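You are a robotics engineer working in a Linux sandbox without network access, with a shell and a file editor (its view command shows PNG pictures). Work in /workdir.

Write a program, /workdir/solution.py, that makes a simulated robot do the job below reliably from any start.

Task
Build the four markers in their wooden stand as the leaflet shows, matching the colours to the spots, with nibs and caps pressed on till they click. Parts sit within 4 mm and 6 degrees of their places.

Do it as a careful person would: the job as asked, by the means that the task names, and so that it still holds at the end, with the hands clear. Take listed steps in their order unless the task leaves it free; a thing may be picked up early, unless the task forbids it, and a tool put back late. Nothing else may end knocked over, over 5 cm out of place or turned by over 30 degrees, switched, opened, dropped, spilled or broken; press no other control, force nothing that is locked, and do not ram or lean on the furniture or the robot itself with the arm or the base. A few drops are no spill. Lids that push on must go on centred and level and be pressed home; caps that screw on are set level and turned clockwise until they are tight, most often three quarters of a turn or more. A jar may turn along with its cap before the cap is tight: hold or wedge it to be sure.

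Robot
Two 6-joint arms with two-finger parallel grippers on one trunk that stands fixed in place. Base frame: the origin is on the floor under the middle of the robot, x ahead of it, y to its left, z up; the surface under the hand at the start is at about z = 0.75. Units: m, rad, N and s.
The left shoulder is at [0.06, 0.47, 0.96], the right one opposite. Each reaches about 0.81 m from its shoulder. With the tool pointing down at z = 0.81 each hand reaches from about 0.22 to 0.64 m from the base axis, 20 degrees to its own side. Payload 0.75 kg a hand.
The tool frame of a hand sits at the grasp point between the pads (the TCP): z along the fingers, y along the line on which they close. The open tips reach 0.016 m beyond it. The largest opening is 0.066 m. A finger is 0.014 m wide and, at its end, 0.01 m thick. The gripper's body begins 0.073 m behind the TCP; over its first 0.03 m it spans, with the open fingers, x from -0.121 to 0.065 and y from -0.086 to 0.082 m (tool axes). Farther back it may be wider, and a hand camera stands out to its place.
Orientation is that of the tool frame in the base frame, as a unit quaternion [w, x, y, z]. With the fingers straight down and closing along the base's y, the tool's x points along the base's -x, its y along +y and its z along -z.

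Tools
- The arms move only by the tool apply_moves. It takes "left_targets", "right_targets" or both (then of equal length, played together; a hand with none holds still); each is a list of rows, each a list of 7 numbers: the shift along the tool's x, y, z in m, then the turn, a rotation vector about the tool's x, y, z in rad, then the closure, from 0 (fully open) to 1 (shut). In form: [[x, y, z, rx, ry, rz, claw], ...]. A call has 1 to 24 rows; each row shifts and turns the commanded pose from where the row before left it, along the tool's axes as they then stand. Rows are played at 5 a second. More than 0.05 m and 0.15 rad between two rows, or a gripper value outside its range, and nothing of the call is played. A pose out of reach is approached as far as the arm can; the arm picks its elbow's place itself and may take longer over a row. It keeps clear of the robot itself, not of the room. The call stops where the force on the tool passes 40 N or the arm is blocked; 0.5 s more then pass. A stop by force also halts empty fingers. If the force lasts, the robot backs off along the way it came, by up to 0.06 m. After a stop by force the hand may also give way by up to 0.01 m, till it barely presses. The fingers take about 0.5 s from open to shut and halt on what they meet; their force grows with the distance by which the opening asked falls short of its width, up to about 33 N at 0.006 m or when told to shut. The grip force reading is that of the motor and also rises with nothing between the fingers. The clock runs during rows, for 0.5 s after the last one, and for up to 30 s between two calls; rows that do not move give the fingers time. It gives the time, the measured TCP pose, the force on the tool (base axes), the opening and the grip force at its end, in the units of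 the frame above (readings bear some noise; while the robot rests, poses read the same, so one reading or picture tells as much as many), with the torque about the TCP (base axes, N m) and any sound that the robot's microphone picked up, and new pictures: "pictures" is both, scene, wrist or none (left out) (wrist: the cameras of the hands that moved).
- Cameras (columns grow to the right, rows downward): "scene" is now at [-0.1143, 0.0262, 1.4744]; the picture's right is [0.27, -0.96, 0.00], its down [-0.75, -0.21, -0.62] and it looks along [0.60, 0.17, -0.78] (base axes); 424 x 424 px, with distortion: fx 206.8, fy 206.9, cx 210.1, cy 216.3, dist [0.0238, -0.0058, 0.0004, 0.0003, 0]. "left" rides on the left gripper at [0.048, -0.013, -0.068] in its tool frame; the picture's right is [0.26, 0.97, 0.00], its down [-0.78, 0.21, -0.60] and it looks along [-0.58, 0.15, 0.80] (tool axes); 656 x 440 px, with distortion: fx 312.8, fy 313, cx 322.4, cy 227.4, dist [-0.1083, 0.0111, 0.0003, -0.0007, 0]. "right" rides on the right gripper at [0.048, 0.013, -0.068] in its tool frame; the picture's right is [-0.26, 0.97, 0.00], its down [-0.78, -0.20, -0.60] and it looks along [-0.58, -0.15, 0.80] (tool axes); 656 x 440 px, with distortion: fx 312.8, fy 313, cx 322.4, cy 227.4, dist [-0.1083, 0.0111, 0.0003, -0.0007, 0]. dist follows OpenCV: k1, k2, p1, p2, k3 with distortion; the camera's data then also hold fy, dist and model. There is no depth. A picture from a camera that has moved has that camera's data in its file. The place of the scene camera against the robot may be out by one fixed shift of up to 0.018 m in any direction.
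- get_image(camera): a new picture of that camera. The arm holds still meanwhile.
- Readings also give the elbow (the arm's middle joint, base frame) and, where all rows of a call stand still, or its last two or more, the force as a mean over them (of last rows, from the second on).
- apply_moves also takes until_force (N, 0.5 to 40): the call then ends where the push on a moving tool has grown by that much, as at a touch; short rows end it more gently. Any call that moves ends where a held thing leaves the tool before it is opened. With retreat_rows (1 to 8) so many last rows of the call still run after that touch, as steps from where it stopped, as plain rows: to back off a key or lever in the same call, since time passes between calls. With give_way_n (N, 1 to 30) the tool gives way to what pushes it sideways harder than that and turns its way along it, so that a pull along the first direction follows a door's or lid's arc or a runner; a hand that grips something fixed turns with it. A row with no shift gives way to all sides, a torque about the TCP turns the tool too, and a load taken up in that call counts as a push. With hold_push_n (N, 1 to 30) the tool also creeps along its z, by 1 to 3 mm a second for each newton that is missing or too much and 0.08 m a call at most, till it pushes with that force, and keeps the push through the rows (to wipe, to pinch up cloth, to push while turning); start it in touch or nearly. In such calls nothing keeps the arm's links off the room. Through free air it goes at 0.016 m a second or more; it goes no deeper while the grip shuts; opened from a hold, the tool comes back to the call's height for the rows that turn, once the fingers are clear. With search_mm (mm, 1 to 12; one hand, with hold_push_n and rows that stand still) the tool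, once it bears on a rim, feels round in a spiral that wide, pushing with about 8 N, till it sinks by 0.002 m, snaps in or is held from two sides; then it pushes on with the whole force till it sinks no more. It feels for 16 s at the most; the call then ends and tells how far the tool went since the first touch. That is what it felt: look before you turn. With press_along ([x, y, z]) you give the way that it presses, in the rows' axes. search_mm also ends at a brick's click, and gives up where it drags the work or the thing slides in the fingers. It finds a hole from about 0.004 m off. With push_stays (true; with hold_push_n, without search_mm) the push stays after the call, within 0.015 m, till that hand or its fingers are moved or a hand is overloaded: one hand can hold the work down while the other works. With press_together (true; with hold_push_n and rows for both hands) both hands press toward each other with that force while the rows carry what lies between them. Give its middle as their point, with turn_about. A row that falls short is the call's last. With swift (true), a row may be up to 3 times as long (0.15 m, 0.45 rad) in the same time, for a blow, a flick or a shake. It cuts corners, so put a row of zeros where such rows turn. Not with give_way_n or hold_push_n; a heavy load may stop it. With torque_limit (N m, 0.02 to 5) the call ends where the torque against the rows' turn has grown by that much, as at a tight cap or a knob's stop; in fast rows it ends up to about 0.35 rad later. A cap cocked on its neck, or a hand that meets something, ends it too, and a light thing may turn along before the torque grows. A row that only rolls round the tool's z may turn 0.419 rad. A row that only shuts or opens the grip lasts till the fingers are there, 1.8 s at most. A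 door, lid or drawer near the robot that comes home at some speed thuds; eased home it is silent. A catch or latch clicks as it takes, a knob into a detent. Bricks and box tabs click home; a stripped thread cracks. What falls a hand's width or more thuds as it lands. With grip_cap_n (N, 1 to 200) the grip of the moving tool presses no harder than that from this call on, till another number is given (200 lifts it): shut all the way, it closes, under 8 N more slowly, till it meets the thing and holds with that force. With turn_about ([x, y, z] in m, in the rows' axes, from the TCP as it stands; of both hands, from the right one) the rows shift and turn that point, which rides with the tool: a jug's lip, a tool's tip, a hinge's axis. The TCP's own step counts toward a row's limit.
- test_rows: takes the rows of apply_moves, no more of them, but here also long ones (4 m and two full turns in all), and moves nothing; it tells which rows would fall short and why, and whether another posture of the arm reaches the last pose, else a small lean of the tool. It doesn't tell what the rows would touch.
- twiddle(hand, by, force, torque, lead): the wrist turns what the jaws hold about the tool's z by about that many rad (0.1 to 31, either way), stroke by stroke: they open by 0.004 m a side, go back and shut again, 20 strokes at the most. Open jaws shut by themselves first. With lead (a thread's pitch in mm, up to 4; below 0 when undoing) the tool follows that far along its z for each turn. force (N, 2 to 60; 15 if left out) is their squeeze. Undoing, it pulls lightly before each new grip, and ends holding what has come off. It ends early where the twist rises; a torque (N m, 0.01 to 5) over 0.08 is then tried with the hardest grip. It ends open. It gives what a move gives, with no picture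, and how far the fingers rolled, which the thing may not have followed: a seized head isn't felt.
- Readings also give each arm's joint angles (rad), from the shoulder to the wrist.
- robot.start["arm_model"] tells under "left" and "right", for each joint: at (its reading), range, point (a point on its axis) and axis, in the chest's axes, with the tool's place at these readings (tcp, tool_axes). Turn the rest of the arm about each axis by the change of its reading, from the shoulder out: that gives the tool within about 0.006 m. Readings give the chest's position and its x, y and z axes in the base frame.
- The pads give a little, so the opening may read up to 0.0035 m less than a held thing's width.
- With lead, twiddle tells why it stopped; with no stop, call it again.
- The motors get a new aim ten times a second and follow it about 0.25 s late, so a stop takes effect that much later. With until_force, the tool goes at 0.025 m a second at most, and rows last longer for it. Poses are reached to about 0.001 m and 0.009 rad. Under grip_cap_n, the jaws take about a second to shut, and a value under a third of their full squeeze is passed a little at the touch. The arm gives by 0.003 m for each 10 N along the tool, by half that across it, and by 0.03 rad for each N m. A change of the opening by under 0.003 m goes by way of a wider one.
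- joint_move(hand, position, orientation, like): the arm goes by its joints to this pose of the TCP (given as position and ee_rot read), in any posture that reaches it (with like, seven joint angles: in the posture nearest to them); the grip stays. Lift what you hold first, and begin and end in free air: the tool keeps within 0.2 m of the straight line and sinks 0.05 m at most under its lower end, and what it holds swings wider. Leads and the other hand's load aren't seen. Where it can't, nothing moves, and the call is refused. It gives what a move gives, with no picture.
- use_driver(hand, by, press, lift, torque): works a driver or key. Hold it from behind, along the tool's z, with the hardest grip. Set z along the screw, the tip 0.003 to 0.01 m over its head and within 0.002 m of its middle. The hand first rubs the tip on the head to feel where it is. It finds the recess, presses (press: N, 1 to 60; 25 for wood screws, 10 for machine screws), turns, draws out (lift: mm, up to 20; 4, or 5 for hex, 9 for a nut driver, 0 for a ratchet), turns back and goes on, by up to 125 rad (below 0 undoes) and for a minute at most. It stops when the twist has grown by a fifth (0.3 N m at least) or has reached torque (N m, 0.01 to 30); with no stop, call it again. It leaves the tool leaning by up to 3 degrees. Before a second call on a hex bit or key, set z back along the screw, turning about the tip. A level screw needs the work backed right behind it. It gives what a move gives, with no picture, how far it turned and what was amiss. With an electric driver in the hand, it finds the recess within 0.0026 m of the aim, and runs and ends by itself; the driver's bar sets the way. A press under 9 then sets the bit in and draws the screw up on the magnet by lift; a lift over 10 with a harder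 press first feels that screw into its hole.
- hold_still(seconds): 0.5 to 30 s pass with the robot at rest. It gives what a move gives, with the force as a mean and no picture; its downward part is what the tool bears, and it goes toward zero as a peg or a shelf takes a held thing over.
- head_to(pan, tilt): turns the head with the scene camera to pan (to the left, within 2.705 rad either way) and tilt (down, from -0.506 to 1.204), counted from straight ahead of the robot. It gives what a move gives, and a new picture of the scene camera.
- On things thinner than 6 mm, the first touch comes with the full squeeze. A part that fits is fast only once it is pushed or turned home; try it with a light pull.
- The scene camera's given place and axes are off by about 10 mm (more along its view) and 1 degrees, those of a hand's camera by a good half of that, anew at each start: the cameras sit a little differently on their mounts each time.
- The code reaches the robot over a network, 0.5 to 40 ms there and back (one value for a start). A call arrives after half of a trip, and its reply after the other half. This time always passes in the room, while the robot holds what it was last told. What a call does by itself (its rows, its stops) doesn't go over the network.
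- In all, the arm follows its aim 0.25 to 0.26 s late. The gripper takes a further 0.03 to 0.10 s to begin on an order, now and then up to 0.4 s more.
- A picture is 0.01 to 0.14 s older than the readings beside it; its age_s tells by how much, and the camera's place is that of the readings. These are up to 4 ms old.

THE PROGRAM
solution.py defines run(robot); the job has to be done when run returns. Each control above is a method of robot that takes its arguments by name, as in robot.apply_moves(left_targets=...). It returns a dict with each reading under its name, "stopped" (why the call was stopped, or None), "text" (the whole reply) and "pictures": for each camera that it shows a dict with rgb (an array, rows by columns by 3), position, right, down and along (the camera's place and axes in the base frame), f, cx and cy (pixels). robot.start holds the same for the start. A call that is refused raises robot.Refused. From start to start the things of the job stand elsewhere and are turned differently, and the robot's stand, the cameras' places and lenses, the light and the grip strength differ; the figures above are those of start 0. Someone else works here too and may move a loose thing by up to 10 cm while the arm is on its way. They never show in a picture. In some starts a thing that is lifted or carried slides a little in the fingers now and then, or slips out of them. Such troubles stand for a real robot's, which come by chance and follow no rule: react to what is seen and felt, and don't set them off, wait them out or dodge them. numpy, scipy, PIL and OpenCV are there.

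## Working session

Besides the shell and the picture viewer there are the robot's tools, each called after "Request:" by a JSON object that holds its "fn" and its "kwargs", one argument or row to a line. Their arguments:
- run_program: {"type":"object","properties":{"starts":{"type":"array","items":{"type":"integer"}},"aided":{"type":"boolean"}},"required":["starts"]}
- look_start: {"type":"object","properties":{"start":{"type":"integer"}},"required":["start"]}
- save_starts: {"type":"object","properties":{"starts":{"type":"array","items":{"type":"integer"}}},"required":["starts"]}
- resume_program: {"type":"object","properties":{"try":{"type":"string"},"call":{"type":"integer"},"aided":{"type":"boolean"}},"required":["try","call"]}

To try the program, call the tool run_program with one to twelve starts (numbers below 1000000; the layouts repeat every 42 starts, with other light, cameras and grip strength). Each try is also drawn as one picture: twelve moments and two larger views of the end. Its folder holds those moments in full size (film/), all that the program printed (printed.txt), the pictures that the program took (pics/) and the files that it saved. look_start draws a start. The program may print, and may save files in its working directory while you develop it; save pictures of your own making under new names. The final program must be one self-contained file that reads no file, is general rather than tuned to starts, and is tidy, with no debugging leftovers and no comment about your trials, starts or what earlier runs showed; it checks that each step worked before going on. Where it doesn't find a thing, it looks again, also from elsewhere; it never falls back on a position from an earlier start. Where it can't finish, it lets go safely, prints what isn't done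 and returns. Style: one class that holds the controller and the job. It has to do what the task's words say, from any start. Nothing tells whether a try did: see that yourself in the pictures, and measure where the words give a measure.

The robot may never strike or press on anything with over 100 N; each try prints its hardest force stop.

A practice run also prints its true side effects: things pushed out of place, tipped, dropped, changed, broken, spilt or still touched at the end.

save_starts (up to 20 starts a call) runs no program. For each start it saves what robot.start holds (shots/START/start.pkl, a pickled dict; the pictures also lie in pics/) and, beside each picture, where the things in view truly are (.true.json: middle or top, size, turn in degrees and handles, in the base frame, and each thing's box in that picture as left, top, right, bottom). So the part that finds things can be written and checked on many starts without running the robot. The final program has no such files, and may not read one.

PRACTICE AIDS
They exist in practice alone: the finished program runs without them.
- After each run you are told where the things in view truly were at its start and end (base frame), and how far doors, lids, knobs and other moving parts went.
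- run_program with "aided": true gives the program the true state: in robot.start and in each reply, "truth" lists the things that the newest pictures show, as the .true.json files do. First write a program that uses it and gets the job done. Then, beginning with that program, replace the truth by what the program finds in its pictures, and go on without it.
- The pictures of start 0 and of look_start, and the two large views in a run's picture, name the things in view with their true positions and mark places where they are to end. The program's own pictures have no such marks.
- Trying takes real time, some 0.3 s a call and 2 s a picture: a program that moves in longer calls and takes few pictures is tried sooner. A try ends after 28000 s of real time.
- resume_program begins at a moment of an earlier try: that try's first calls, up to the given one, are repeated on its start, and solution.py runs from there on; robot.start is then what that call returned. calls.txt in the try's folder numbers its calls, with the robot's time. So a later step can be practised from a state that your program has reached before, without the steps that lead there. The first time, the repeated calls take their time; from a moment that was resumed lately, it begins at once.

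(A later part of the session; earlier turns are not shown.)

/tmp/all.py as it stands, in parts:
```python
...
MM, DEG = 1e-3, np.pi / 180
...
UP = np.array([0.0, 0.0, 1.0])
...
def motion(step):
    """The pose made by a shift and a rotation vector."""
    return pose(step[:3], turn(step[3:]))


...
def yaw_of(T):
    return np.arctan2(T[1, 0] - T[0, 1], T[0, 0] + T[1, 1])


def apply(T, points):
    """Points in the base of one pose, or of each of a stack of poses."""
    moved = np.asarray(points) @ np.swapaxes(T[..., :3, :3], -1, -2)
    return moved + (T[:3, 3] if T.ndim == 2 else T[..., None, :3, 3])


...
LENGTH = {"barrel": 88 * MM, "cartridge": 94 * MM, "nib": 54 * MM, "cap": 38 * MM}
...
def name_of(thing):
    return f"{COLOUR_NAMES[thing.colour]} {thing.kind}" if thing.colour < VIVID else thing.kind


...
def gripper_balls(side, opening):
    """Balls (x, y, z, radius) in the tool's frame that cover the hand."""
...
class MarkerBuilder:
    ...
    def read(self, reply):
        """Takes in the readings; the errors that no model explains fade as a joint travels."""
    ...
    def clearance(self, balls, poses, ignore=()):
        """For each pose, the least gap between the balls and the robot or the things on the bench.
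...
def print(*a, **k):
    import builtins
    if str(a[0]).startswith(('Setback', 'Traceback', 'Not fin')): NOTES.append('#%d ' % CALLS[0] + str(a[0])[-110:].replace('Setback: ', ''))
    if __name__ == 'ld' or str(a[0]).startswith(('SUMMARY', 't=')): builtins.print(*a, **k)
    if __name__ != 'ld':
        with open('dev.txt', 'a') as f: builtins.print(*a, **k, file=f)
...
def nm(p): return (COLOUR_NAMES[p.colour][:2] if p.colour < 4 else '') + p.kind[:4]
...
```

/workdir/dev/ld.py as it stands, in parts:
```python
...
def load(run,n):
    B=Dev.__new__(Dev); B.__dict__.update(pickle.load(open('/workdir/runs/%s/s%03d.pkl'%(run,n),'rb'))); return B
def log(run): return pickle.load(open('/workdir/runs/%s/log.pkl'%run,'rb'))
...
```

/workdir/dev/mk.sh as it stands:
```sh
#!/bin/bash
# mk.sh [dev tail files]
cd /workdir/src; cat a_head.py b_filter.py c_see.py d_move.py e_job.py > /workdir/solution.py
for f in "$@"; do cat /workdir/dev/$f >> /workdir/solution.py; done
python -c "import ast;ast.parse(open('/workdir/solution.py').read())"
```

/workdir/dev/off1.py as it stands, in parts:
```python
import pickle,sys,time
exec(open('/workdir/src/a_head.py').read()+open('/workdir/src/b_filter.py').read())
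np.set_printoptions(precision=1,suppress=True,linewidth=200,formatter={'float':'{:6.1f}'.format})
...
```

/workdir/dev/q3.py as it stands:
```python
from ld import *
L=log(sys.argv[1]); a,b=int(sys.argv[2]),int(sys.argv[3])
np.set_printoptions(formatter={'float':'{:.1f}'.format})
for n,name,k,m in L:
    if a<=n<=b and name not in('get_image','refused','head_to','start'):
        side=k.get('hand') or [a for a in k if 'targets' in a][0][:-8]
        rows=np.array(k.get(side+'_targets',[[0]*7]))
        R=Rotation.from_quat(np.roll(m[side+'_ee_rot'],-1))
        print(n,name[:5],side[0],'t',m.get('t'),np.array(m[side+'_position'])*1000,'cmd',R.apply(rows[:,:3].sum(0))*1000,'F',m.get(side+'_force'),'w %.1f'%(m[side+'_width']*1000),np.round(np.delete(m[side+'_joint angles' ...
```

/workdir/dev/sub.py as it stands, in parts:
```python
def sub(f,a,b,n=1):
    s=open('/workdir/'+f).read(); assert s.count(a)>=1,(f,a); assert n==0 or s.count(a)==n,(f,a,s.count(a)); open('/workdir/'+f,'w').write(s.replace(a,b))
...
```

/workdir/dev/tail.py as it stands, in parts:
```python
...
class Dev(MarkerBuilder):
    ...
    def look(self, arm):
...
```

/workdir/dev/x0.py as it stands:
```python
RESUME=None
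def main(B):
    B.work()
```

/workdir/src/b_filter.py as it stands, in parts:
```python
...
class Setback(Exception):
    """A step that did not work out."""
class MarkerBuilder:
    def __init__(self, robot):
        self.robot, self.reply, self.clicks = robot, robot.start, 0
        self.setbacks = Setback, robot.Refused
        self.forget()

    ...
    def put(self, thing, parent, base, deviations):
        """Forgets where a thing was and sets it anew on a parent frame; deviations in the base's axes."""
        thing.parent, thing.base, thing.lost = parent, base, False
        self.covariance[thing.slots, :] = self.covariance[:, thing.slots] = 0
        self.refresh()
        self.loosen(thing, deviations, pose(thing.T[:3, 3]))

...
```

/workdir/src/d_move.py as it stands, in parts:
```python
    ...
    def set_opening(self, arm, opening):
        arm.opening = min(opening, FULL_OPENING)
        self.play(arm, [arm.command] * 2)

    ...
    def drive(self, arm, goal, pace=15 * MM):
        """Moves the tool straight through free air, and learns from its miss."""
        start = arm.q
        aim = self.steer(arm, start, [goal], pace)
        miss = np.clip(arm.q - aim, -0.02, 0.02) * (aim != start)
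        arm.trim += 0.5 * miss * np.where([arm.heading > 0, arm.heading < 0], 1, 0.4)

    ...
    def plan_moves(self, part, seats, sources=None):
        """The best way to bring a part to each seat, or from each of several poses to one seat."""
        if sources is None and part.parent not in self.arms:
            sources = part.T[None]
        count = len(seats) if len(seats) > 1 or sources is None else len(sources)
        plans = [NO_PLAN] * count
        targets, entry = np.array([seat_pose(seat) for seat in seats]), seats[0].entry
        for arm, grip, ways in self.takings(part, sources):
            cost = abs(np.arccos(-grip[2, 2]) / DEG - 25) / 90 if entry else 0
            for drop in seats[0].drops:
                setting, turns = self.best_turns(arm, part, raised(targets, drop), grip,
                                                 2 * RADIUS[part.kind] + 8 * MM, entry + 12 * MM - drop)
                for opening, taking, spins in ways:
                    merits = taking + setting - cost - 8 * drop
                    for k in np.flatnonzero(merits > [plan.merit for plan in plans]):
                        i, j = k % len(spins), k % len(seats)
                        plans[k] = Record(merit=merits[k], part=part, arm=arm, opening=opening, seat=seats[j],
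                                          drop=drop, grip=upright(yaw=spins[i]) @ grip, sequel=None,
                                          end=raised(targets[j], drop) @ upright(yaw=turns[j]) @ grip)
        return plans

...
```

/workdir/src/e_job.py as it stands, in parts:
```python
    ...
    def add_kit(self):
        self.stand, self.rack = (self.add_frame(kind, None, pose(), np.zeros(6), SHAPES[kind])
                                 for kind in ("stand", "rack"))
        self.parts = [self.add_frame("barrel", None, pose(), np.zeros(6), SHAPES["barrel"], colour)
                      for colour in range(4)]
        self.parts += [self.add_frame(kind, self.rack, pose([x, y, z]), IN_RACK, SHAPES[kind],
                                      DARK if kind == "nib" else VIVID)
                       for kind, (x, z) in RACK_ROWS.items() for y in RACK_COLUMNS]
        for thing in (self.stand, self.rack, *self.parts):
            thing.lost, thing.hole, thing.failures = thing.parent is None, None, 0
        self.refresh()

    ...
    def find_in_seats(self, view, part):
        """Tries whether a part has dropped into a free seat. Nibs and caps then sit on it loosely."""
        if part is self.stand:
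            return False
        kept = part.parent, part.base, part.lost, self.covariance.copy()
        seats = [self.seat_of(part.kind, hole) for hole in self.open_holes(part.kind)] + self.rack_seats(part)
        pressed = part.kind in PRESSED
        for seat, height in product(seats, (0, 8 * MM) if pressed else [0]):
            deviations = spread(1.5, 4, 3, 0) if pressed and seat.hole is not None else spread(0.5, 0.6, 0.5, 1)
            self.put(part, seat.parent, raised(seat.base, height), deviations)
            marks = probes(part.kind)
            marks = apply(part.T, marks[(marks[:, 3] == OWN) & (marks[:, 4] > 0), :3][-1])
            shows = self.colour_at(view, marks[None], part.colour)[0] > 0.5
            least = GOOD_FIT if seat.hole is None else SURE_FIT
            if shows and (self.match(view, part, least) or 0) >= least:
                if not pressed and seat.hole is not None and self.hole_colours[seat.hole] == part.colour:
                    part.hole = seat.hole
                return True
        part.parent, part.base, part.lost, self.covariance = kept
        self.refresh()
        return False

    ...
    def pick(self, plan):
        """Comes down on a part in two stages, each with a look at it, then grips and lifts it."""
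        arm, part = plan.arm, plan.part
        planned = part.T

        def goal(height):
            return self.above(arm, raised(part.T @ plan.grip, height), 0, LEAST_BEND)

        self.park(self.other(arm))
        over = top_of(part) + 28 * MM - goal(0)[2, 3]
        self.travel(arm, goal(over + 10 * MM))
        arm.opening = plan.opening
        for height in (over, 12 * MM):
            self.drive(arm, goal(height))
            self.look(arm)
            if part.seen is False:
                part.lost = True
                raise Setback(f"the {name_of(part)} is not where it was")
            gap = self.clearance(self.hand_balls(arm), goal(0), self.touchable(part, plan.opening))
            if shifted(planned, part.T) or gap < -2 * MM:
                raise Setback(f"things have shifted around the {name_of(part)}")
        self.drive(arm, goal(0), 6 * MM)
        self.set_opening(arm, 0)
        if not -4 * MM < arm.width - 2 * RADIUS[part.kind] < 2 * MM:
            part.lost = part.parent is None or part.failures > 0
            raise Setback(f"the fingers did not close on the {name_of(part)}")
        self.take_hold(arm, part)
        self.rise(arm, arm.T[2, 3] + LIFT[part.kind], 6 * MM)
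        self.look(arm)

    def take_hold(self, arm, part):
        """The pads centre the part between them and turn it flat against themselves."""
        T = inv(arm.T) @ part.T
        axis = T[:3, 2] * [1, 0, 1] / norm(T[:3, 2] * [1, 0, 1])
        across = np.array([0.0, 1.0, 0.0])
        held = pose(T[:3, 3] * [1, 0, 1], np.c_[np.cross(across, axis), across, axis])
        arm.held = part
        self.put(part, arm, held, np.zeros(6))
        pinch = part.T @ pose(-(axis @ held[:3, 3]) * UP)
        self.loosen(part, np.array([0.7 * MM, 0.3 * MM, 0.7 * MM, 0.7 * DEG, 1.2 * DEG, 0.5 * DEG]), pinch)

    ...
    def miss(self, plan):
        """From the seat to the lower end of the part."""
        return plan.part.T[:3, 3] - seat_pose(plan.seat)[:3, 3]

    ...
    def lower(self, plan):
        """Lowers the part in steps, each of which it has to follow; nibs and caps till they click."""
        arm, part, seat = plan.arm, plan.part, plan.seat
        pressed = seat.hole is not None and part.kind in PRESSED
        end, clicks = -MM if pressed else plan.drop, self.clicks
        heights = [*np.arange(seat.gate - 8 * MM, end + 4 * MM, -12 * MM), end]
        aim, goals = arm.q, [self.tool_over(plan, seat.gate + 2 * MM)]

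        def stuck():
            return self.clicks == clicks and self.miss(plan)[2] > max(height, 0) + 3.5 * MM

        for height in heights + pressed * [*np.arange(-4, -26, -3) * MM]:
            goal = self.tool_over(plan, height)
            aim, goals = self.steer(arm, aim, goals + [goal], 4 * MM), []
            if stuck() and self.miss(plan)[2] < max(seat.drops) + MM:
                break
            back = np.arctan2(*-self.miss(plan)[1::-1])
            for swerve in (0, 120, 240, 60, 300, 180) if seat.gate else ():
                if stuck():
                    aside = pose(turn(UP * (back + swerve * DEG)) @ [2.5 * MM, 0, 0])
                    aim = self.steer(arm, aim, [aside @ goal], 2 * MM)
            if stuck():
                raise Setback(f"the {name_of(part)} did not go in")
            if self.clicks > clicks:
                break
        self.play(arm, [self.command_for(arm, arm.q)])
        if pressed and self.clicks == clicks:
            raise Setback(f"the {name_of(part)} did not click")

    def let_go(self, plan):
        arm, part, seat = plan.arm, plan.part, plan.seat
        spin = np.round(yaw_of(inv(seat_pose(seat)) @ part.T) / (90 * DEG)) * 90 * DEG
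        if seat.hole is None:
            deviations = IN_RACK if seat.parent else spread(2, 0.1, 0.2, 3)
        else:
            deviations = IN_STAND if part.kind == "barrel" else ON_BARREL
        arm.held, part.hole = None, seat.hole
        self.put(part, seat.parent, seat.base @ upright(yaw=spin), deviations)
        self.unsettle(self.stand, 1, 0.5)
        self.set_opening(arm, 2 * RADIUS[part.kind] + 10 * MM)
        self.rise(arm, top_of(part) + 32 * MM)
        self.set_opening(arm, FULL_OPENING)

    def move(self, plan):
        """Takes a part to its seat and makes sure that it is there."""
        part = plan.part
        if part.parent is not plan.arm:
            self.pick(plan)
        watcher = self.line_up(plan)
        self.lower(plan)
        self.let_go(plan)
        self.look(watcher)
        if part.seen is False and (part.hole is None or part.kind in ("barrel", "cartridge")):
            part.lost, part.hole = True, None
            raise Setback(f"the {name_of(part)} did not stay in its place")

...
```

```bash
cd /workdir; for r in runs/0[23]*; do [ -f $r/dev.txt ] && grep -A1 "heard: snap" $r/dev.txt | grep steer | sed 's/.*\] \[//; s/\]//' | awk '{printf "%s ", $3}'; done; echo; echo; for r in runs/02[5-9]* runs/03*; do [ -f $r/dev.txt ] && grep -B1 "^MOVE" $r/dev.txt | grep look | grep -E "nib e|cap e" | sed 's/.* sh\([0-9.None]*\) .*/\1/' | tr '\n' ' '; done; echo; sed -n '/#469/,/#505/p' runs/035_start261/dev.txt | cut -c1-200; cd dev; python q3.py 035_start261 484 492
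```

```text
0.2 0.0 0.0 -0.0 0.9 0.7 0.5 0.9 0.9 -0.8 -0.1 -0.3 -0.0 -0.1 -0.9 0.5 1.8 1.4 0.6 0.2 0.6 0.2 0.1 1.2 1.3 -0.9 1.0 0.5 -0.6 0.6 0.3 1.1 0.2 -0.1 0.3 -0.5 -0.3 -0.4 -0.3 0.7 1.0 1.1 1.7 -0.4 1.1 0.7 -0.2 0.7 -0.0 1.7 0.5 0.3 -0.0 -1.0 0.6 0.1 0.7 0.2 -0.1 -0.9 1.3 0.8 0.2 0.0 0.5 -0.3 0.5 -0.5 1.1 1.3 -0.3 0.3 0.3 -0.9 0.8 1.4 0.0 0.6 0.6 -0.8 0.5 0.3 1.7 0.8 0.1 0.5 0.7 0.0 -0.8 1.2 0.7 1.0 28.6 

0.79 0.78 0.8 0.66 0.81 0.87 0.82 0.83 0.81 0.86 0.81 0.83 0.82 0.81 0.9 0.88 0.88 0.85 0.68 0.72 0.78 0.8 0.84 0.87 0.76 0.8 0.84 0.85 0.85 0.66 0.8 0.69 0.85 0.85 0.84 0.85 0.79 0.82 0.79 0.83 0.85 0.82 0.86 0.83 0.71 0.76 0.58 0.83 0.87 0.81 0.83 0.76 0.84 0.86 0.76 
REGROUP #469
SEARCH #473 nib
 #476 look l jump[0.6 0.6 0.2] RY SY n5 miss [] nib e[37.8 -45.6 66.4] z88 t0 shNone stan e[-4.9 -1.7 0.1] z0 t0
 #480 look l jump[-0.2 -0.7 0.5] RY SY n9 miss [] nib e[-4.1 -2.0 0.0] z0 t0 sh0.75 stan e[-4.9 -1.7 0.1] z0 t0
FOUND #480 nib e[-4.1 -2.0 0.0] z0 t0 None None
MOVE #480 nib left tilt 25 h 26 drop 0 hole 3 merit 0.60 t=641
 #486 look l jump[-0.1 -0.7 -0.1] R? SY n6 miss [] nib e[-4.6 -1.6 0.2] z0 t0 sh0.52 stan e[-5.0 -1.5 0.0] z0 t0
 #488 look l jump[-0.1 -0.1 0.1] R? SY n5 miss [] nib e[-4.6 -1.6 0.2] z0 t0 sh0.5 stan e[-4.9 -1.6 0.0] z0 t0
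Setback: the fingers did not close on the nib
REGROUP #490
SEARCH #494 nib
 #500 look l jump[0.3 0.1 -0.1] RY SY n8 miss [] nib e[-8.6 3.4 0.2] z0 t0 shNone stan e[-4.7 -2.3 0.0] z0 t0
 #504 look l jump[0.3 -0.1 0.2] RY SY n9 miss [] nib e[-8.5 3.4 0.2] z0 t0 shNone stan e[-4.5 -2.0 0.0] z0 t0
 #509 look l jump[-0.4 -0.3 -0.5] RY SY n10 miss [] nib e[-4.2 -2.0 0.0] z0 t0 sh0.79 stan e[-4.5 -2.0 0.0] z0 t0
FOUND #509 nib e[-4.2 -2.0 0.0] z0 t0 None None
MOVE #509 nib left tilt 25 h 26 drop 0 hole 3 merit 0.54 t=684
 #516 look l jump[-0.4 -1.4 0.6] R? SY n7 miss ['pubarr'] nib e[-4.3 -1.8 0.1] z0 t0 sh0.64 stan e[-4.5 -2.0 -0.0] z0 t0
 #518 look l jump[-0.1 -0.2 -0.3] R? SY n4 miss [] nib e[-4.4 -1.8 0.1] z0 t0 sh0.51 stan e[-4.5 -1.9 -0.0] z0 t0
 #522 look l jump[-0.0 0.2 -0.6] R? SY n6 miss [] nib e[-5.1 -1.9 0.7] z26 t0 sh0.55 stan e[-4.5 -2.0 -0.0] z0 t0
 #530 look l jump[0.1 0.1 -0.4] RY SY n3 miss ['nib'] nib e[-5.3 -2.4 0.9] z163 t0 sh0.62 stan e[-4.5 -1.9 -0.0] z0 t0
 #531 look r jump[0.0 0.2 -0.0] R? SY n7 miss [] nib e[-5.2 -2.5 -0.1] z163 t0 sh0.82 stan e[-4.5 -2.0 -0.0] z0 t0
 #533 look l jump[-0.3 -0.5 -0.0] RY SY n3 miss ['nib'] nib e[-4.5 -2.2 0.6] z122 t1 sh0.64 stan e[-4.5 -2.0 -0.0] z0 t0
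 #534 look r jump[-0.0 0.1 -0.2] R? SY n7 miss [] nib e[-4.5 -2.2 0.0] z122 t1 sh0.8 stan e[-4.5 -2.0 -0.0] z0 t0
 #536 look r jump[-0.0 0.0 -0.2] R? SY n7 miss [] nib e[-5.1 -1.8 -0.4] z101 t1 sh0.83 stan e[-4.5 -2.0 -0.0] z0 t0
 #539 look r jump[-0.0 0.1 0.2] R? SY n7 miss [] nib e[-4.1 -2.2 -0.8] z101 t1 sh0.81 stan e[-4.5 -2.0 -0.0] z0 t0
  LOWER #539 est miss [-0.1 1.0]
 #540 steer miss[0.4 -0.0 1.5] rot[-0.0 -0.4 -0.2] F[2.1, -1.3, 6.8] [0.6 -0.1 0.5]
   #541 None ['heard: snap']
 #541 steer miss[1.2 -0.3 3.2] rot[-0.1 -0.7 -0.2] F[1.5, 0.5, 10.4] [1.4 -0.5 -0.8]
 #546 look r jump[0.0 -0.0 -0.1] R? SY n7 miss [] nib e[-4.0 -3.0 0.3] z88 t0 sh0.76 stan e[-3.9 -2.1 -0.0] z0 t0
MOVE #546 blcap left tilt 25 h 28 drop 0 hole 3 merit 1.86 t=734
 #553 look l jump[-0.4 0.1 -0.2] RY SY n2 miss [] blcap ? sh0.86 stan e[-3.8 -2.0 -0.0] z0 t0
 #555 look l jump[-0.2 -0.6 0.7] RY SY n2 miss [] blcap ? sh0.81 stan e[-3.8 -2.0 -0.0] z0 t0
 #559 look l jump[0.3 0.2 0.1] RY SY n2 miss [] blcap ? sh0.63 stan e[-3.8 -2.0 -0.0] z0 t0
DROP #559 blcap
Setback: the blue cap slipped out
REGROUP #561
SEARCH #565 blcap
 #571 look r jump[0.2 -1.0 0.1] RY SY n10 miss [] blcap ? shNone stan e[-3.8 -2.0 -0.0] z0 t0
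 #575 look r jump[0.5 0.0 0.3] RY SY n4 miss [] blcap ? sh0.88 stan e[-3.8 -2.0 -0.0] z0 t0
FOUND #575 blcap ? None None
MOVE #575 pucap left tilt 25 h 28 drop 0 hole 1 merit 1.83 t=773
 #582 look l jump[-0.4 -0.4 1.4] RY S? n3 miss [] pucap e[-4.7 -1.2 -0.1] z20 t0 sh0.87 stan e[-3.8 -2.0 -0.0] z0 t0
 #584 look l jump[-0.0 0.2 -0.7] RY S? n3 miss [] pucap e[-4.7 -1.2 -0.1] z20 t0 sh0.84 stan e[-3.9 -2.1 -0.0] z0 t0
 #588 look l jump[0.1 0.4 -0.0] RY S? n2 miss [] pucap e[-4.4 -0.6 -0.6] z46 t0 sh0.61 stan e[-3.9 -2.1 -0.0] z0 t0
DROP #590 pucap
   #591 None ['heard: thud']
Setback: the purple cap slipped out
REGROUP #592
SEARCH #596 pucap
 #602 look r jump[-0.1 -1.0 -0.7] RY SY n7 miss ['pubarr'] pucap e[-5.1 -1.1 130.4] z25 t0 shNone stan e[-3.8 -2.1 -0.0] z0 t0
 #606 look r jump[0.4 0.2 0.2] RY SY n11 miss [] pucap e[-4.5 -1.3 -0.3] z25 t0 sh0.89 stan e[-3.8 -2.0 -0.0] z0 t0
FOUND #606 pucap e[-4.5 -1.3 -0.3] z25 t0 None None
MOVE #606 pucap left tilt 25 h 28 drop 0 hole 1 merit 1.77 t=814
 #613 look l jump[-0.2 -0.3 0.1] RY S? n2 miss [] pucap e[-4.6 -1.3 -0.1] z25 t0 sh0.85 stan e[-3.8 -2.0 -0.1] z0 t0
 #615 look l jump[0.4 0.2 0.0] RY S? n2 miss [] pucap e[-4.5 -1.3 -0.0] z25 t0 sh0.85 stan e[-3.8 -2.1 -0.1] z0 t0
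 #619 look l jump[-0.7 -0.5 0.7] RY S? n1 miss [] pucap e[-4.0 -1.6 0.6] z50 t0 sh0.66 stan e[-3.8 -2.1 -0.1] z0 t0
DROP #621 pucap
   #622 None ['heard: thud']
Setback: the purple cap slipped out
REGROUP #623
SEARCH #627 pucap
 #631 look l jump[0.7 0.3 0.2] RY SY n9 miss [] pucap e[-4.1 -1.2 153.3] z0 t0 shNone stan e[-3.8 -2.1 -0.1] z0 t0
 #635 look l jump[-0.2 0.0 0.0] RY SY n8 miss ['blbarr'] pucap e[-4.2 -1.9 0.0] z0 t0 sh0.89 stan e[-3.9 -2.1 -0.1] z0 t0
FOUND #635 pucap e[-4.2 -1.9 0.0] z0 t0 None None
MOVE #635 grcap left tilt 25 h 28 drop 0 hole 2 merit 1.82 t=849
 #639 look l jump[-0.6 -0.2 0.0] RY S? n1 miss [] grcap e[-4.5 -1.3 -0.1] z20 t0 sh0.87 stan e[-3.9 -2.1 -0.1] z0 t0
 #641 look l jump[0.4 0.2 0.1] RY S? n1 miss [] grcap e[-4.5 -1.3 -0.1] z20 t0 sh0.83 stan e[-3.9 -2.2 -0.1] z0 t0
 #645 look l jump[-0.4 -0.4 0.5] RY S? n1 miss [] grcap e[-4.3 -1.0 0.3] z45 t0 sh0.64 stan e[-3.9 -2.2 -0.1] z0 t0
DROP #647 grcap
   #648 None ['heard: thud']
Setback: the green cap slipped out
REGROUP #649
SEARCH #653 grcap
 #656 look l jump[0.9 0.2 -0.0] RY SY n9 miss ['orbarr'] grcap e[-19.7 11.0 160.5] z-9 t90 shNone stan e[-3.9 -2.2 -0.1] z0 t0
 #661 look l jump[-0.1 -0.0 -0.4] RY SY n8 miss ['grbarr'] grcap e[-5.0 -2.5 -1.7] z-9 t90 sh0.84 stan e[-3.9 -2.2 -0.1] z0 t0
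 #665 look l jump[0.2 -0.3 0.1] RY SY n10 miss [] grcap e[-4.8 -2.6 -2.0] z-9 t90 sh0.85 stan e[-3.9 -2.2 -0.1] z0 t0
FOUND #665 grcap e[-4.8 -2.6 -2.0] z-9 t90 None None
MOVE #665 orcap right tilt 35 h 28 drop 0 hole 0 merit 1.74 t=887
 #673 look r jump[0.8 0.1 0.2] R? S? n1 miss [] orcap e[-4.7 -1.2 -0.3] z20 t0 sh0.83 stan e[-3.9 -2.2 -0.1] z0 t0
 #675 look r jump[0.2 -0.1 -0.2] R? S? n1 miss [] orcap e[-4.7 -1.2 -0.3] z20 t0 sh0.8 stan e[-3.9 -2.2 -0.1] z0 t0
 #679 look r jump[-0.0 0.0 0.0] R? S? n1 miss [] orcap e[-4.6 -0.4 0.6] z45 t1 sh0.76 stan e[-3.9 -2.2 -0.1] z0 t0
DROP #681 orcap
   #682 None ['heard: thud']
Setback: the orange cap slipped out
REGROUP #683
SEARCH #687 orcap
 #692 look r jump[-0.2 -0.7 -0.3] RY SY n11 miss [] orcap e[-4.0 0.1 127.0] z25 t0 shNone stan e[-3.9 -2.2 -0.1] z0 t0
 #696 look r jump[0.9 -0.2 0.2] RY SY n10 miss [] orcap e[-4.9 -1.1 -0.3] z25 t0 sh0.88 stan e[-3.9 -2.2 -0.1] z0 t0
FOUND #696 orcap e[-4.9 -1.1 -0.3] z25 t0 None None
MOVE #696 pucap right tilt 45 h 28 drop 0 hole 1 merit 1.18 t=930
 #700 look r jump[-1.3 0.5 -0.4] RY SY n7 miss [] pucap e[-4.5 -1.9 0.1] z0 t0 sh0.7 stan e[-3.9 -2.1 -0.1] z0 t0
 #702 look r jump[0.6 0.5 1.1] RY SY n5 miss [] pucap e[-4.5 -1.9 0.1] z0 t0 sh0.7 stan e[-3.9 -2.1 -0.1] z0 t0
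 #706 look r jump[-0.5 -0.3 -1.0] RY SY n5 miss [] pucap e[-5.2 -0.7 -1.3] z26 t0 sh0.56 stan e[-3.9 -2.2 -0.1] z0 t0
 #714 look r jump[-0.4 0.5 0.5] R? SY n5 miss [] pucap e[-2.8 -0.5 -2.0] z165 t2 sh0.56 stan e[-3.9 -2.2 -0.1] z0 t0
 #715 look l jump[0.4 -0.3 0.3] RY SY n12 miss [] pucap e[-3.5 -1.6 0.5] z164 t2 sh0.8 stan e[-3.9 -2.1 -0.1] z0 t0
 #717 look r jump[-0.0 0.2 0.1] R? SY n6 miss [] pucap e[-3.5 -1.1 -0.7] z153 t3 sh0.58 stan e[-3.9 -2.1 -0.1] z0 t0
 #718 look l jump[-0.1 0.1 -0.2] RY SY n12 miss [] pucap e[-3.7 -1.5 0.2] z152 t3 sh0.8 stan e[-3.9 -2.1 -0.1] z0 t0
 #720 look l jump[-0.0 0.0 -0.2] RY SY n12 miss [] pucap e[-4.3 -1.9 1.2] z148 t3 sh0.85 stan e[-3.9 -2.1 -0.1] z0 t0
  LOWER #720 est miss [-0.1 0.0]
 #721 steer miss[0.8 0.6 -1.0] rot[0.1 -0.2 0.1] F[0.5, 1.7, 4.2] [0.8 0.7 19.3]
 #722 steer miss[0.8 0.9 0.2] rot[0.0 -0.3 0.1] F[2.4, 2.8, 5.2] [0.8 1.0 8.5]
   #723 None ['heard: snap']
 #723 steer miss[2.2 0.9 2.2] rot[0.1 -0.5 0.2] F[3.2, 6.1, 7.6] [2.2 1.2 1.2]
 #728 look l jump[0.2 -0.1 0.3] RY SY n12 miss [] pucap e[-4.5 -2.7 -0.2] z114 t0 sh0.84 stan e[-4.3 -2.1 -0.1] z0 t0
MOVE #728 orcap left tilt 25 h 28 drop 0 hole 0 merit 1.86 t=982
 #734 look l jump[-0.1 -0.2 -0.2] RY S? n2 miss [] orcap e[-4.8 -0.8 -0.3] z25 t0 sh0.86 stan e[-4.2 -2.1 -0.1] z0 t0
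 #736 look l jump[0.1 -0.1 0.1] RY S? n1 miss [] orcap e[-4.8 -0.8 -0.3] z25 t0 sh0.85 stan e[-4.2 -2.1 -0.1] z0 t0
 #740 look l jump[0.1 0.6 -0.4] RY S? n2 miss [] orcap e[-4.0 -1.0 -0.2] z50 t1 sh0.68 stan e[-4.3 -2.1 -0.1] z0 t0
 #746 look l jump[0.0 -0.6 -0.5] RY SY n10 miss [] orcap e[-4.5 -1.7 -0.1] z173 t1 sh0.73 stan e[-4.3 -2.1 -0.1] z0 t0
 #747 look r jump[0.2 0.3 0.5] RY SY n11 miss [] orcap e[-4.6 -1.6 -0.5] z173 t1 sh0.85 stan e[-4.3 -2.1 -0.1] z0 t0
 #749 look l jump[0.1 -0.1 0.0] RY SY n11 miss [] orcap e[-4.9 -2.3 0.1] z154 t0 sh0.71 stan e[-4.3 -2.1 -0.1] z0 t0
 #750 look r jump[-0.3 -0.0 -0.2] RY SY n11 miss [] orcap e[-4.0 -2.2 0.0] z154 t0 sh0.82 stan e[-4.2 -2.2 -0.1] z0 t0
 #752 look r jump[-0.1 -0.2 -0.4] RY SY n11 miss [] orcap e[-3.8 -1.9 -0.1] z147 t1 sh0.84 stan e[-4.2 -2.2 -0.1] z0 t0
  LOWER #752 est miss [1.4 -0.2]
 #753 steer miss[0.2 0.6 0.3] rot[-0.2 0.1 -0.2] F[1.4, -1.4, 4.9] [0.2 0.6 20.6]
 #754 steer miss[0.4 0.9 0.1] rot[-0.3 0.1 -0.3] F[0.0, -1.9, 5.8] [0.4 1.0 8.4]
   #755 None ['heard: snap']
 #755 steer miss[0.1 -0.2 1.7] rot[0.0 -0.3 0.1] F[-0.8, -0.3, 8.0] [0.2 -0.4 0.7]
 #760 look r jump[0.3 -0.0 0.5] RY SY n11 miss [] orcap e[-4.2 -1.9 -0.3] z114 t0 sh0.86 stan e[-4.4 -2.3 -0.1] z0 t0
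MOVE #760 blcap left tilt 60 h 28 drop 0 hole 3 merit 0.76 t=1031
 #768 look l jump[-0.2 0.2 0.4] RY SY n2 miss [] blcap ? sh0.81 stan e[-3.8 -1.9 -0.1] z0 t0
 #770 look l jump[-0.3 0.1 0.1] RY SY n2 miss [] blcap ? sh0.75 stan e[-3.8 -1.9 -0.1] z0 t0
 #774 look l jump[-0.2 -0.1 0.5] R? SY n3 miss [] blcap ? sh0.76 stan e[-3.8 -1.9 -0.1] z0 t0
 #784 look l jump[-0.0 0.2 -0.4] R? S? n2 miss [] blcap ? sh0.74 stan e[-3.8 -1.9 -0.1] z0 t0
 #785 look r jump[0.0 0.1 -0.9] R? SY n6 miss [] blcap ? sh0.88 stan e[-3.8 -1.9 -0.1] z0 t0
 #787 look l jump[-0.2 -0.5 0.0] R? S? n3 miss [] blcap ? sh0.73 stan e[-3.8 -1.8 -0.1] z0 t0
 #788 look r jump[0.1 0.2 0.5] R? SY n6 miss [] blcap ? sh0.85 stan e[-3.8 -1.8 -0.1] z0 t0
 #790 look r jump[-0.1 -0.1 -0.5] R? SY n6 miss [] blcap ? sh0.78 stan e[-3.8 -1.8 -0.1] z0 t0
  LOWER #790 est miss [-0.2 -0.8]
 #791 steer miss[0.2 0.7 0.6] rot[-0.3 0.1 0.0] F[2.4, -1.0, 5.9] [0.3 0.8 20.9]
 #792 steer miss[-0.1 0.1 0.9] rot[-0.2 0.2 0.0] F[2.5, -0.6, 4.2] [-0.1 0.2 9.2]
 #793 steer miss[-1.0 -2.0 2.6] rot[0.1 -0.3 0.2] F[1.8, -1.7, 6.6] [-0.9 -2.1 1.6]
   #794 None ['heard: snap']
 #794 steer miss[-0.8 -2.2 4.9] rot[0.2 -0.5 0.4] F[-1.5, 0.8, 9.0] [-0.6 -2.4 1.0]
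 #799 look r jump[0.0 0.1 0.5] R? SY n6 miss [] blcap ? sh0.73 stan e[-3.9 -1.7 -0.1] z0 t0
MOVE #799 grcap left tilt 115 h 20 drop 0 hole None merit -0.52 t=1093
 #810 look l jump[0.3 -0.4 -0.3] RY SY n2 miss [] grcap e[-5.5 -2.1 -0.2] z-9 t90 sh0.71 stan e[-4.1 -2.1 -0.1] z0 t0
 #812 look l jump[-0.0 0.1 -0.4] R? SY n1 miss [] grcap e[-5.5 -2.1 -0.2] z-9 t90 sh0.7 stan e[-4.0 -2.1 -0.1] z0 t0
 #816 look l jump[-0.4 -0.6 0.4] RY SY n2 miss [] grcap e[-5.9 -1.7 -0.1] z16 t90 sh0.77 stan e[-4.1 -2.1 -0.1] z0 t0
 #820 look l jump[-0.0 -0.4 -1.1] R? SY n12 miss [] grcap e[-6.8 -3.3 0.9] z154 t90 sh0.76 stan e[-4.1 -2.0 -0.1] z0 t0
 #822 look l jump[-0.2 0.1 -0.4] R? SY n2 miss [] grcap e[-6.5 -2.4 0.8] z2 t89 sh0.75 stan e[-4.1 -2.0 -0.1] z0 t0
 #824 look l jump[0.2 -0.0 0.3] R? SY n2 miss [] grcap e[-6.2 -2.4 0.8] z-6 t89 sh0.76 stan e[-4.1 -2.0 -0.1] z0 t0
  LOWER #824 est miss [0.5 -0.9]
 #825 steer miss[-0.2 -0.0 0.8] rot[-0.0 0.2 0.1] F[2.5, -1.2, 7.4] [-0.1 -0.1 0.9]
 #830 look l jump[-0.1 -0.1 -0.4] R? SY n3 miss [] grcap e[-5.6 -1.6 0.1] z-9 t89 sh0.76 stan e[-4.0 -2.2 -0.1] z0 t0
MOVE #830 grcap left tilt 60 h 28 drop 0 hole 2 merit 0.71 t=1148
 #836 look l jump[0.0 -0.5 0.3] R? SY n2 miss [] grcap e[-5.2 -1.7 0.3] z-9 t89 sh0.81 stan e[-4.0 -3.2 -0.2] z0 t0
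 #838 look l jump[-0.2 0.1 -0.5] R? SY n1 miss [] grcap e[-5.4 -1.8 0.4] z-9 t89 sh0.74 stan e[-4.1 -3.0 -0.2] z0 t0
 #842 look l jump[0.3 -0.4 0.8] R? SY n1 miss [] grcap e[-4.8 -1.5 2.0] z15 t91 sh0.71 stan e[-4.0 -3.5 -0.2] z0 t0
 #852 look l jump[0.3 0.2 -0.3] RY S? n2 miss ['blcap', 'nib'] grcap e[-4.8 -0.7 1.1] z177 t179 sh0.56 stan e[-4.2 -3.7 -0.2] z0 t0
 #853 look r jump[-0.4 0.2 -0.4] R? SY n9 miss [] grcap e[-4.5 -1.3 -0.0] z177 t179 sh0.78 stan e[-4.3 -3.2 -0.2] z0 t0
 #855 look l jump[-0.4 -0.6 -0.5] RY S? n6 miss [] grcap e[-4.7 -1.9 0.2] z154 t177 sh0.58 stan e[-4.0 -2.4 -0.2] z0 t0
 #856 look r jump[1.0 -0.5 0.1] R? SY n9 miss [] grcap e[-3.8 -1.8 1.1] z153 t177 sh0.76 stan e[-4.0 -2.4 -0.2] z0 t0
 #858 look r jump[-0.0 -0.0 -0.1] R? SY n9 miss [] grcap e[-4.7 -1.4 1.4] z146 t178 sh0.8 stan e[-4.0 -2.3 -0.2] z0 t0
  LOWER #858 est miss [0.5 0.3]
   #859 None ['heard: snap']
 #859 steer miss[1.2 -1.1 8.2] rot[-0.3 -1.3 -0.2] F[2.3, -1.7, 11.4] [1.5 -1.6 28.6]
   #861 None ['heard: thud']
 #864 look r jump[0.1 0.2 0.8] R? SY n8 miss ['grcap'] grcap e[-76.1 117.3 122.9] z-9 t90 sh0.05 stan e[-3.9 -2.6 -0.2] z0 t0
SUMMARY ['#467 DROP nib', '#469 the nib slipped out', '#490 the fingers did not close on the nib', '#559 DROP blcap', '#561 the blue cap slipped out', '#590 DROP pucap', '#592 the purple cap slipped o
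t=1194 calls=864 cpu=106
484 apply l t 650.4 [410.1 90.5 840.8] cmd [6.5 -7.1 -101.6] F [-8.1, 9.9, 1.6] w 65.8 [0.92, 1.04, 0.65, -0.24, 1.82, 2.58] 10  
485 apply l t 651.7 [410.5 89.4 832.5] cmd [1.8 0.6 -9.4] F [3.3, -4.2, 4.8] w 36.2 [0.91, 1.06, 0.66, -0.24, 1.8, 2.58] 4  
487 apply l t 653.9 [410.1 89.2 799.6] cmd [-2.5 -0.8 -44.3] F [3.4, -5.2, 18.9] w 36.2 [0.92, 1.08, 0.73, -0.26, 1.7, 2.55] 6  
489 apply l t 657.0 [415.3 81.6 799.4] cmd [2.8 -2.5 -14.7] F [-11.2, 11.6, 24.8] w 36.2 [0.92, 1.08, 0.71, -0.25, 1.67, 2.55] 10  
490 apply l t 658.1 [415.4 80.8 796.1] cmd [0.0 -0.0 -0.0] F [-11.5, 10.5, 22.2] w 11.5 [0.93, 1.08, 0.71, -0.25, 1.66, 2.56] 2  
491 apply l t 659.2 [416.7 83.7 794.3] cmd [-0.0 -0.0 -0.0] F [-3.4, 2.2, 22.6] w 25.7 [0.92, 1.09, 0.71, -0.26, 1.66, 2.56] 2  
492 apply l t 663.0 [416.8 83.9 848.5] cmd [9.6 -10.1 105.7] F [-1.5, 0.8, -7.3] w 25.4 [0.92, 1.02, 0.66, -0.26, 1.78, 2.54] 16  
```

```bash
cd /workdir/dev; cat > /tmp/a.py <<'E'
import sys; sys.path.insert(0,'/workdir/dev')
from ld import *
B=load('035_start261',480); p=B.job
L={e[0]:e for e in log('035_start261')}
B.read(L[487][3]); arm=p.arm
print('tool',arm.T[:3,3]*1000, 'goal',(p.part.T@p.grip)[:3,3]*1000, 'x',arm.T[:3,0]*100,'y',arm.T[:3,1]*100)
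print('part',p.part.T[:3,3]*1000,'stand',B.stand.T[:3,3]*1000,yaw_of(B.stand.T)/DEG)
balls=gripper_balls(arm.side,round(p.opening,3))
g=np.array([B.clearance(b[None],arm.T[None],[p.part])[0] for b in balls])
for k in np.argsort(g)[:6]: print(balls[k]*1000,g[k]*1000, apply(inv(B.stand.T),apply(arm.T,balls[k,:3]))*1000)
for t in B.parts:
    if t.parent is not B.rack: print(nm(t),apply(inv(arm.T),apply(t.T,LENGTH[t.kind]*UP))*1000,t.hole)
E
python /tmp/a.py; cat body.py | head -50
```

```text
tool [406.9 92.0 799.9] goal [406.7 92.0 775.7] x [12.9 -89.7 -42.4] y [-99.0 -13.8 -0.7]
part [406.9 91.0 750.0] stand [390.2 142.3 750.1] 28.231054898696996
[0.3 21.2 13.0 3.0] -0.3840823244226814 [-27.0 -40.1 37.7]
[2.8 21.2 13.0 3.0] 1.7237959907322142 [-27.8 -42.2 36.6]
[2.3 21.7 8.0 3.0] 3.1829126959035765 [-28.9 -43.7 41.3]
[5.3 21.2 13.0 3.0] 3.8316743058870824 [-28.6 -44.3 35.5]
[-1.5 21.7 8.0 3.0] 4.329250926036167 [-27.7 -40.4 42.9]
[6.2 21.7 8.0 3.0] 6.420903496375539 [-30.0 -46.9 39.7]
orbarr [-47.9 87.6 -29.5] 0
pubarr [-64.6 36.7 -21.3] 1
grbarr [-81.7 -13.5 -13.0] 2
blbarr [-98.2 -64.8 -4.9] 3
nib [-100.9 -13.9 -55.0] 2
nib [-84.0 36.4 -63.0] 1
nib [-67.5 87.4 -71.3] 0
nib [-0.9 0.1 -4.1] None
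pucart [-71.0 36.5 -33.7] 1
blcart [-104.3 -64.7 -17.4] 3
orcart [-54.0 87.1 -42.1] 0
grcart [-88.0 -14.0 -25.5] 2
from ld import *
import re
np.set_printoptions(formatter={'float':'{:.0f}'.format})
D=pickle.load(open('/workdir/runs/028_start141/probe.pkl','rb'))
ok=[];bad=[]
for Q,t in D:
    m=re.search(r'\(row (\d+): ([^;]*)',t)
    if not m: ok+=[Q[-1]]
    elif int(m[1])>8 and 'body' in m[2]: k=int(m[1]); bad.append(Q[k-1])
bad+=[np.array([-1.39, 0.32, 2.4, -1.41, -0.87, 0.49]),np.array([-1.37, 0.5, 2.51, -1.2, -1.16, 0.14])]
balls=gripper_balls('left',.066)
def gaps(Q,X,Z):
    C=apply(np.array([chain('left',q).T for q in Q]),balls[:,:3])
    d=np.stack([C[...,0]-X,C[...,2]-Z],-1); g=norm(np.maximum(d,0),axis=-1)+np.minimum(d.max(-1),0)-balls[:,3]
    return g.min(1)*1000,g.argmin(1)
if __name__=='__main__':
    best=[]
    for X in np.arange(.1,.24,.01):
        for Z in np.arange(.74,.88,.01):
            g=gaps(bad,X,Z)[0]; best.append((np.percentile(g,65)-np.percentile(g,15),X,Z,np.median(g)))
    best.sort(); print(np.round(best[:5],2).tolist()); _,X,Z,_=best[0]
    g,k=gaps(bad,X,Z)
    for i in np.argsort(g): c=chain('left',bad[i]); print('%.0f'%g[i],balls[k[i],:3]*1000,'' if abs(g[i]-np.median(g))<15 else (c.points[4]*1000,c.T[:3,3]*1000),end='; ')
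    print('\nok',np.sort(gaps(ok,X,Z)[0])[:12])
```

```bash
cd /workdir/dev; cat > /tmp/e.py <<'E'
import sys; sys.path.insert(0,'/workdir/dev')
from sub import *
J='src/e_job.py'
sub(J,'''        for height in (over, 12 * MM):
            self.drive(arm, goal(height))
            self.look(arm)
''','''        for height in (over, 12 * MM, 0):
            self.drive(arm, goal(height), (15 if height else 6) * MM)
            if height < over and arm.T[2, 3] > goal(height)[2, 3] + 7 * MM:
                raise Setback(f"the hand met something on its way to the {name_of(part)}")
            if not height:
                break
            self.look(arm)
''')
sub(J,'''        self.drive(arm, goal(0), 6 * MM)
        self.set_opening(arm, 0)
''','''        self.set_opening(arm, 0)
''')
sub(J,'''            return self.clicks == clicks and self.miss(plan)[2] > max(height, 0) + 3.5 * MM
''','''            return self.miss(plan)[2] > (6 * MM if self.clicks > clicks else max(height, 0) + 3.5 * MM)
''')
sub(J,'''            if stuck():
                raise Setback(f"the {name_of(part)} did not go in")
''','''            if stuck():
                if pressed and part.unsure and self.miss(plan)[2] > seat.gate - 4 * MM:
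                    part.base = part.base @ motion([0, 0, LENGTH[part.kind], 0, np.pi, 0])
                raise Setback(f"the {name_of(part)} did not go in")
''')
sub(J,'''        arm.held = part
        self.put(part, arm, held, np.zeros(6))
''','''        arm.held = part
        part.unsure |= part.kind == "cap" and part.parent is None
        self.put(part, arm, held, np.zeros(6))
''')
sub(J,'''thing.lost, thing.hole, thing.failures = thing.parent is None, None, 0''','''thing.lost, thing.failures, thing.unsure = thing.parent is None, 0, False
            thing.hole = thing.clicked_at = None''')
sub(J,'''        arm.held, part.hole = None, seat.hole
''','''        arm.held, part.hole, part.clicked_at = None, seat.hole, seat.hole
''')
sub(J,'''        if part.seen is False and (part.hole is None or part.kind in ("barrel", "cartridge")):
''','''        if part.seen is False:
''')
sub(J,'''                if not pressed and seat.hole is not None and self.hole_colours[seat.hole] == part.colour:
                    part.hole = seat.hole
''','''                home = part.clicked_at if pressed else self.hole_colours.index(part.colour)
                part.hole = home if seat.hole == home else None
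''')
sub('src/d_move.py','''            cost = abs(np.arccos(-grip[2, 2]) / DEG - 25) / 90 if entry else 0
''','''            cost = abs(np.arccos(-grip[2, 2]) / DEG - 25) / 90 if entry else 0
            cost += 0.15 * min(part.failures, 3) * self.dice.uniform(-1, 1)
''')
sub('src/b_filter.py','''        self.setbacks = Setback, robot.Refused
''','''        self.setbacks, self.dice = (Setback, robot.Refused), np.random.default_rng(0)
''')
E
python /tmp/e.py; ./mk.sh tail.py x0.py; cat dry.py | head -70; python - <<'E'
used=list(range(62))+[128,132,141,164,165,174,207,243,253,261,266,300,310]
full=[0,128,174,165,164,141,207,261,266,243]
print(sorted(set(x%42 for x in full)))
E
```

```text
# kinematic dry run of the whole build on true layouts: reports near-singular passes, range trouble, clearances
import plan1, ld
from plan1 import *
ld.joint_lag=lambda load,heading:np.zeros(6)
class Kin:
    class Refused(Exception): pass
    def __init__(s,B): s.B=B; s.q={a.side:a.q.copy() for a in B.arms}; s.w={a.side:.066 for a in B.arms}; s.notes=[]; s.n=0; s.rows=0; s.gap=1
    def reply(s,heard=None):
        s.n+=1
        r=dict(stopped=None,text='',heard=heard)
        for k in s.q: r[k+'_joint angles']=np.insert(s.q[k]*JOINT_SIGNS[k],2,0); r[k+'_width']=s.w[k]
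        return r
    def note(s,t):
        fr=[f.name for f in traceback.extract_stack() if f.filename=='/tmp/all.py' and f.name not in('play','steer','drive','build','move','swing')]
        t='%s:%s'%(t,'/'.join(fr))
        if t.split(' ')[0] not in [x.split(' ')[0] for x in s.notes[-1:]]: s.notes.append(t)
    def apply_moves(s,**k):
        (key,rows),=k.items(); side=key.split('_')[0]; B=s.B; arm=B.arms[side=='right']; q=s.q[side]; T=chain(side,q).T; b=9; q0=q; ps=[]
        for r in rows:
            assert norm(r[:3])<=.05 and norm(r[3:6])<=.15
            T=T@motion(r[:6]); n=joints_for(side,T,q); s.rows+=1; ps.append(T)
            if np.isnan(n).any() or (n<JOINT_RANGE[0]-1e-6).any() or (n>JOINT_RANGE[1]+1e-6).any(): s.note('RANGE %s'%np.round(n,2).tolist())
            if abs(n-q).max()>1e-4: b=min(b,abs(n[4]))
            q=n
        if b<.02: s.note('sing %.2f dq4 %.1f %s z%.2f-%.2f'%(b,q[3]-q0[3],nm(arm.held) if arm.held else 'empty',chain(side,q0).T[2,3],T[2,3]))
        s.q[side]=q; s.w[side]=(1-rows[-1][6])*.066 or 2*RADIUS[B.job.part.kind]
        heard=None
        if arm.held and B.job.seat.hole is not None and arm.held.kind in PRESSED and B.lowering and (T@arm.held.base)[2,3]<seat_pose(B.job.seat)[2,3]: heard='snap'
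        if not B.lowering:
            g=B.clearance(B.hand_balls(arm),np.array(ps),[B.job.part]).min() if not arm.held else B.clearance(gripper_balls(side,.02),np.array(ps)).min()
            ag=B.arms_gap(arm,[q],B.other(arm).q)
            if ag<.02: s.note('ARMS %.0f'%(ag*1000))
            if g<0:
                bad=0
                s.note('GAP %.0f %s>%s m%.2f'%(g*1000,nm(B.job.part),bad,B.job.merit))
        return s.reply(heard)
    def joint_move(s,hand,position,orientation,like):
        q=np.delete(like,2)*JOINT_SIGNS[hand]; a=s.q[hand]
        if a[4]*q[4]<0 and abs(a[3]-q[3])>.3 and min(abs(a[4]),abs(q[4]))>.05: s.note('cross')
        if (q<JOINT_RANGE[0]).any() or (q>JOINT_RANGE[1]).any(): s.note('JRANGE')
        s.q[hand]=q; return s.reply()
class Dry(MarkerBuilder):
    lowering=0
    def look(s,arm):
        for p in s.parts: p.seen=True
    def move(s,plan): s.job=plan; s.moves+=1; s.out.append('%s%.0f%s%s'%(plan.arm.side[0],np.arccos(-plan.grip[2,2])/DEG,'>' if plan.seat.hole is None else '',':%.1f'%plan.merit if plan.merit<.3 else '')); super().move(plan)
    def side_view(s,*a):
        v=super().side_view(*a)
        if v is None: s.robot.notes.append('NOVIEW '+nm(s.job.part))
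        return v
    def lower(s,plan):
        s.lowering=1
        try: super().lower(plan)
        finally: s.lowering=0
if __name__=='__main__':
  for s in map(int,sys.argv[1:]):
    B=world(s); B.__class__=Dry; B.moves=0; B.out=[]; B.calibrated=True; R=B.robot=Kin(B); B.setbacks=Setback,; t0=time.time()
    for a in B.arms: a.command=a.q
    B.job=Record(part=None,seat=Record(parent=None,hole=None))
    try: B.build(); B.withdraw()
    except Setback as e: R.notes.append(str(e))
    print(s,'moves',B.moves,' '.join(B.out),'%.0fs'%(time.time()-t0),R.notes,flush=True)
[0, 2, 6, 9, 14, 15, 33, 38, 39]
```

```bash
cd /workdir/dev; export OMP_NUM_THREADS=1; (python dry.py 1 3 > /tmp/d1.txt 2>&1 &  python dry.py 4 5 > /tmp/d2.txt 2>&1; wait); cut -c1-250 /tmp/d1.txt /tmp/d2.txt
```

```text
1 moves 16 l60 l60 l60 l60 l25 l25 l25 l25 l25 l25 l35 l35 l25 l25 l25 l25 75s []
3 moves 17 l80 l60 l80 l80> l20 r25 r25 r35 r55 r35 r25 l25 r35 r25 r35 r45 r25 85s []
4 moves 18 l80> l20 l80> l20 l60 l60 r25 l25 l55 r25 r35 r35 l35 l25 l25 r25 l25 r25 103s []
5 moves 17 l60 l80> l20 l60 l70 r25 l25 r25 r55 l25 r35 r35 l35 l25 l25 r25 r25 82s []
```

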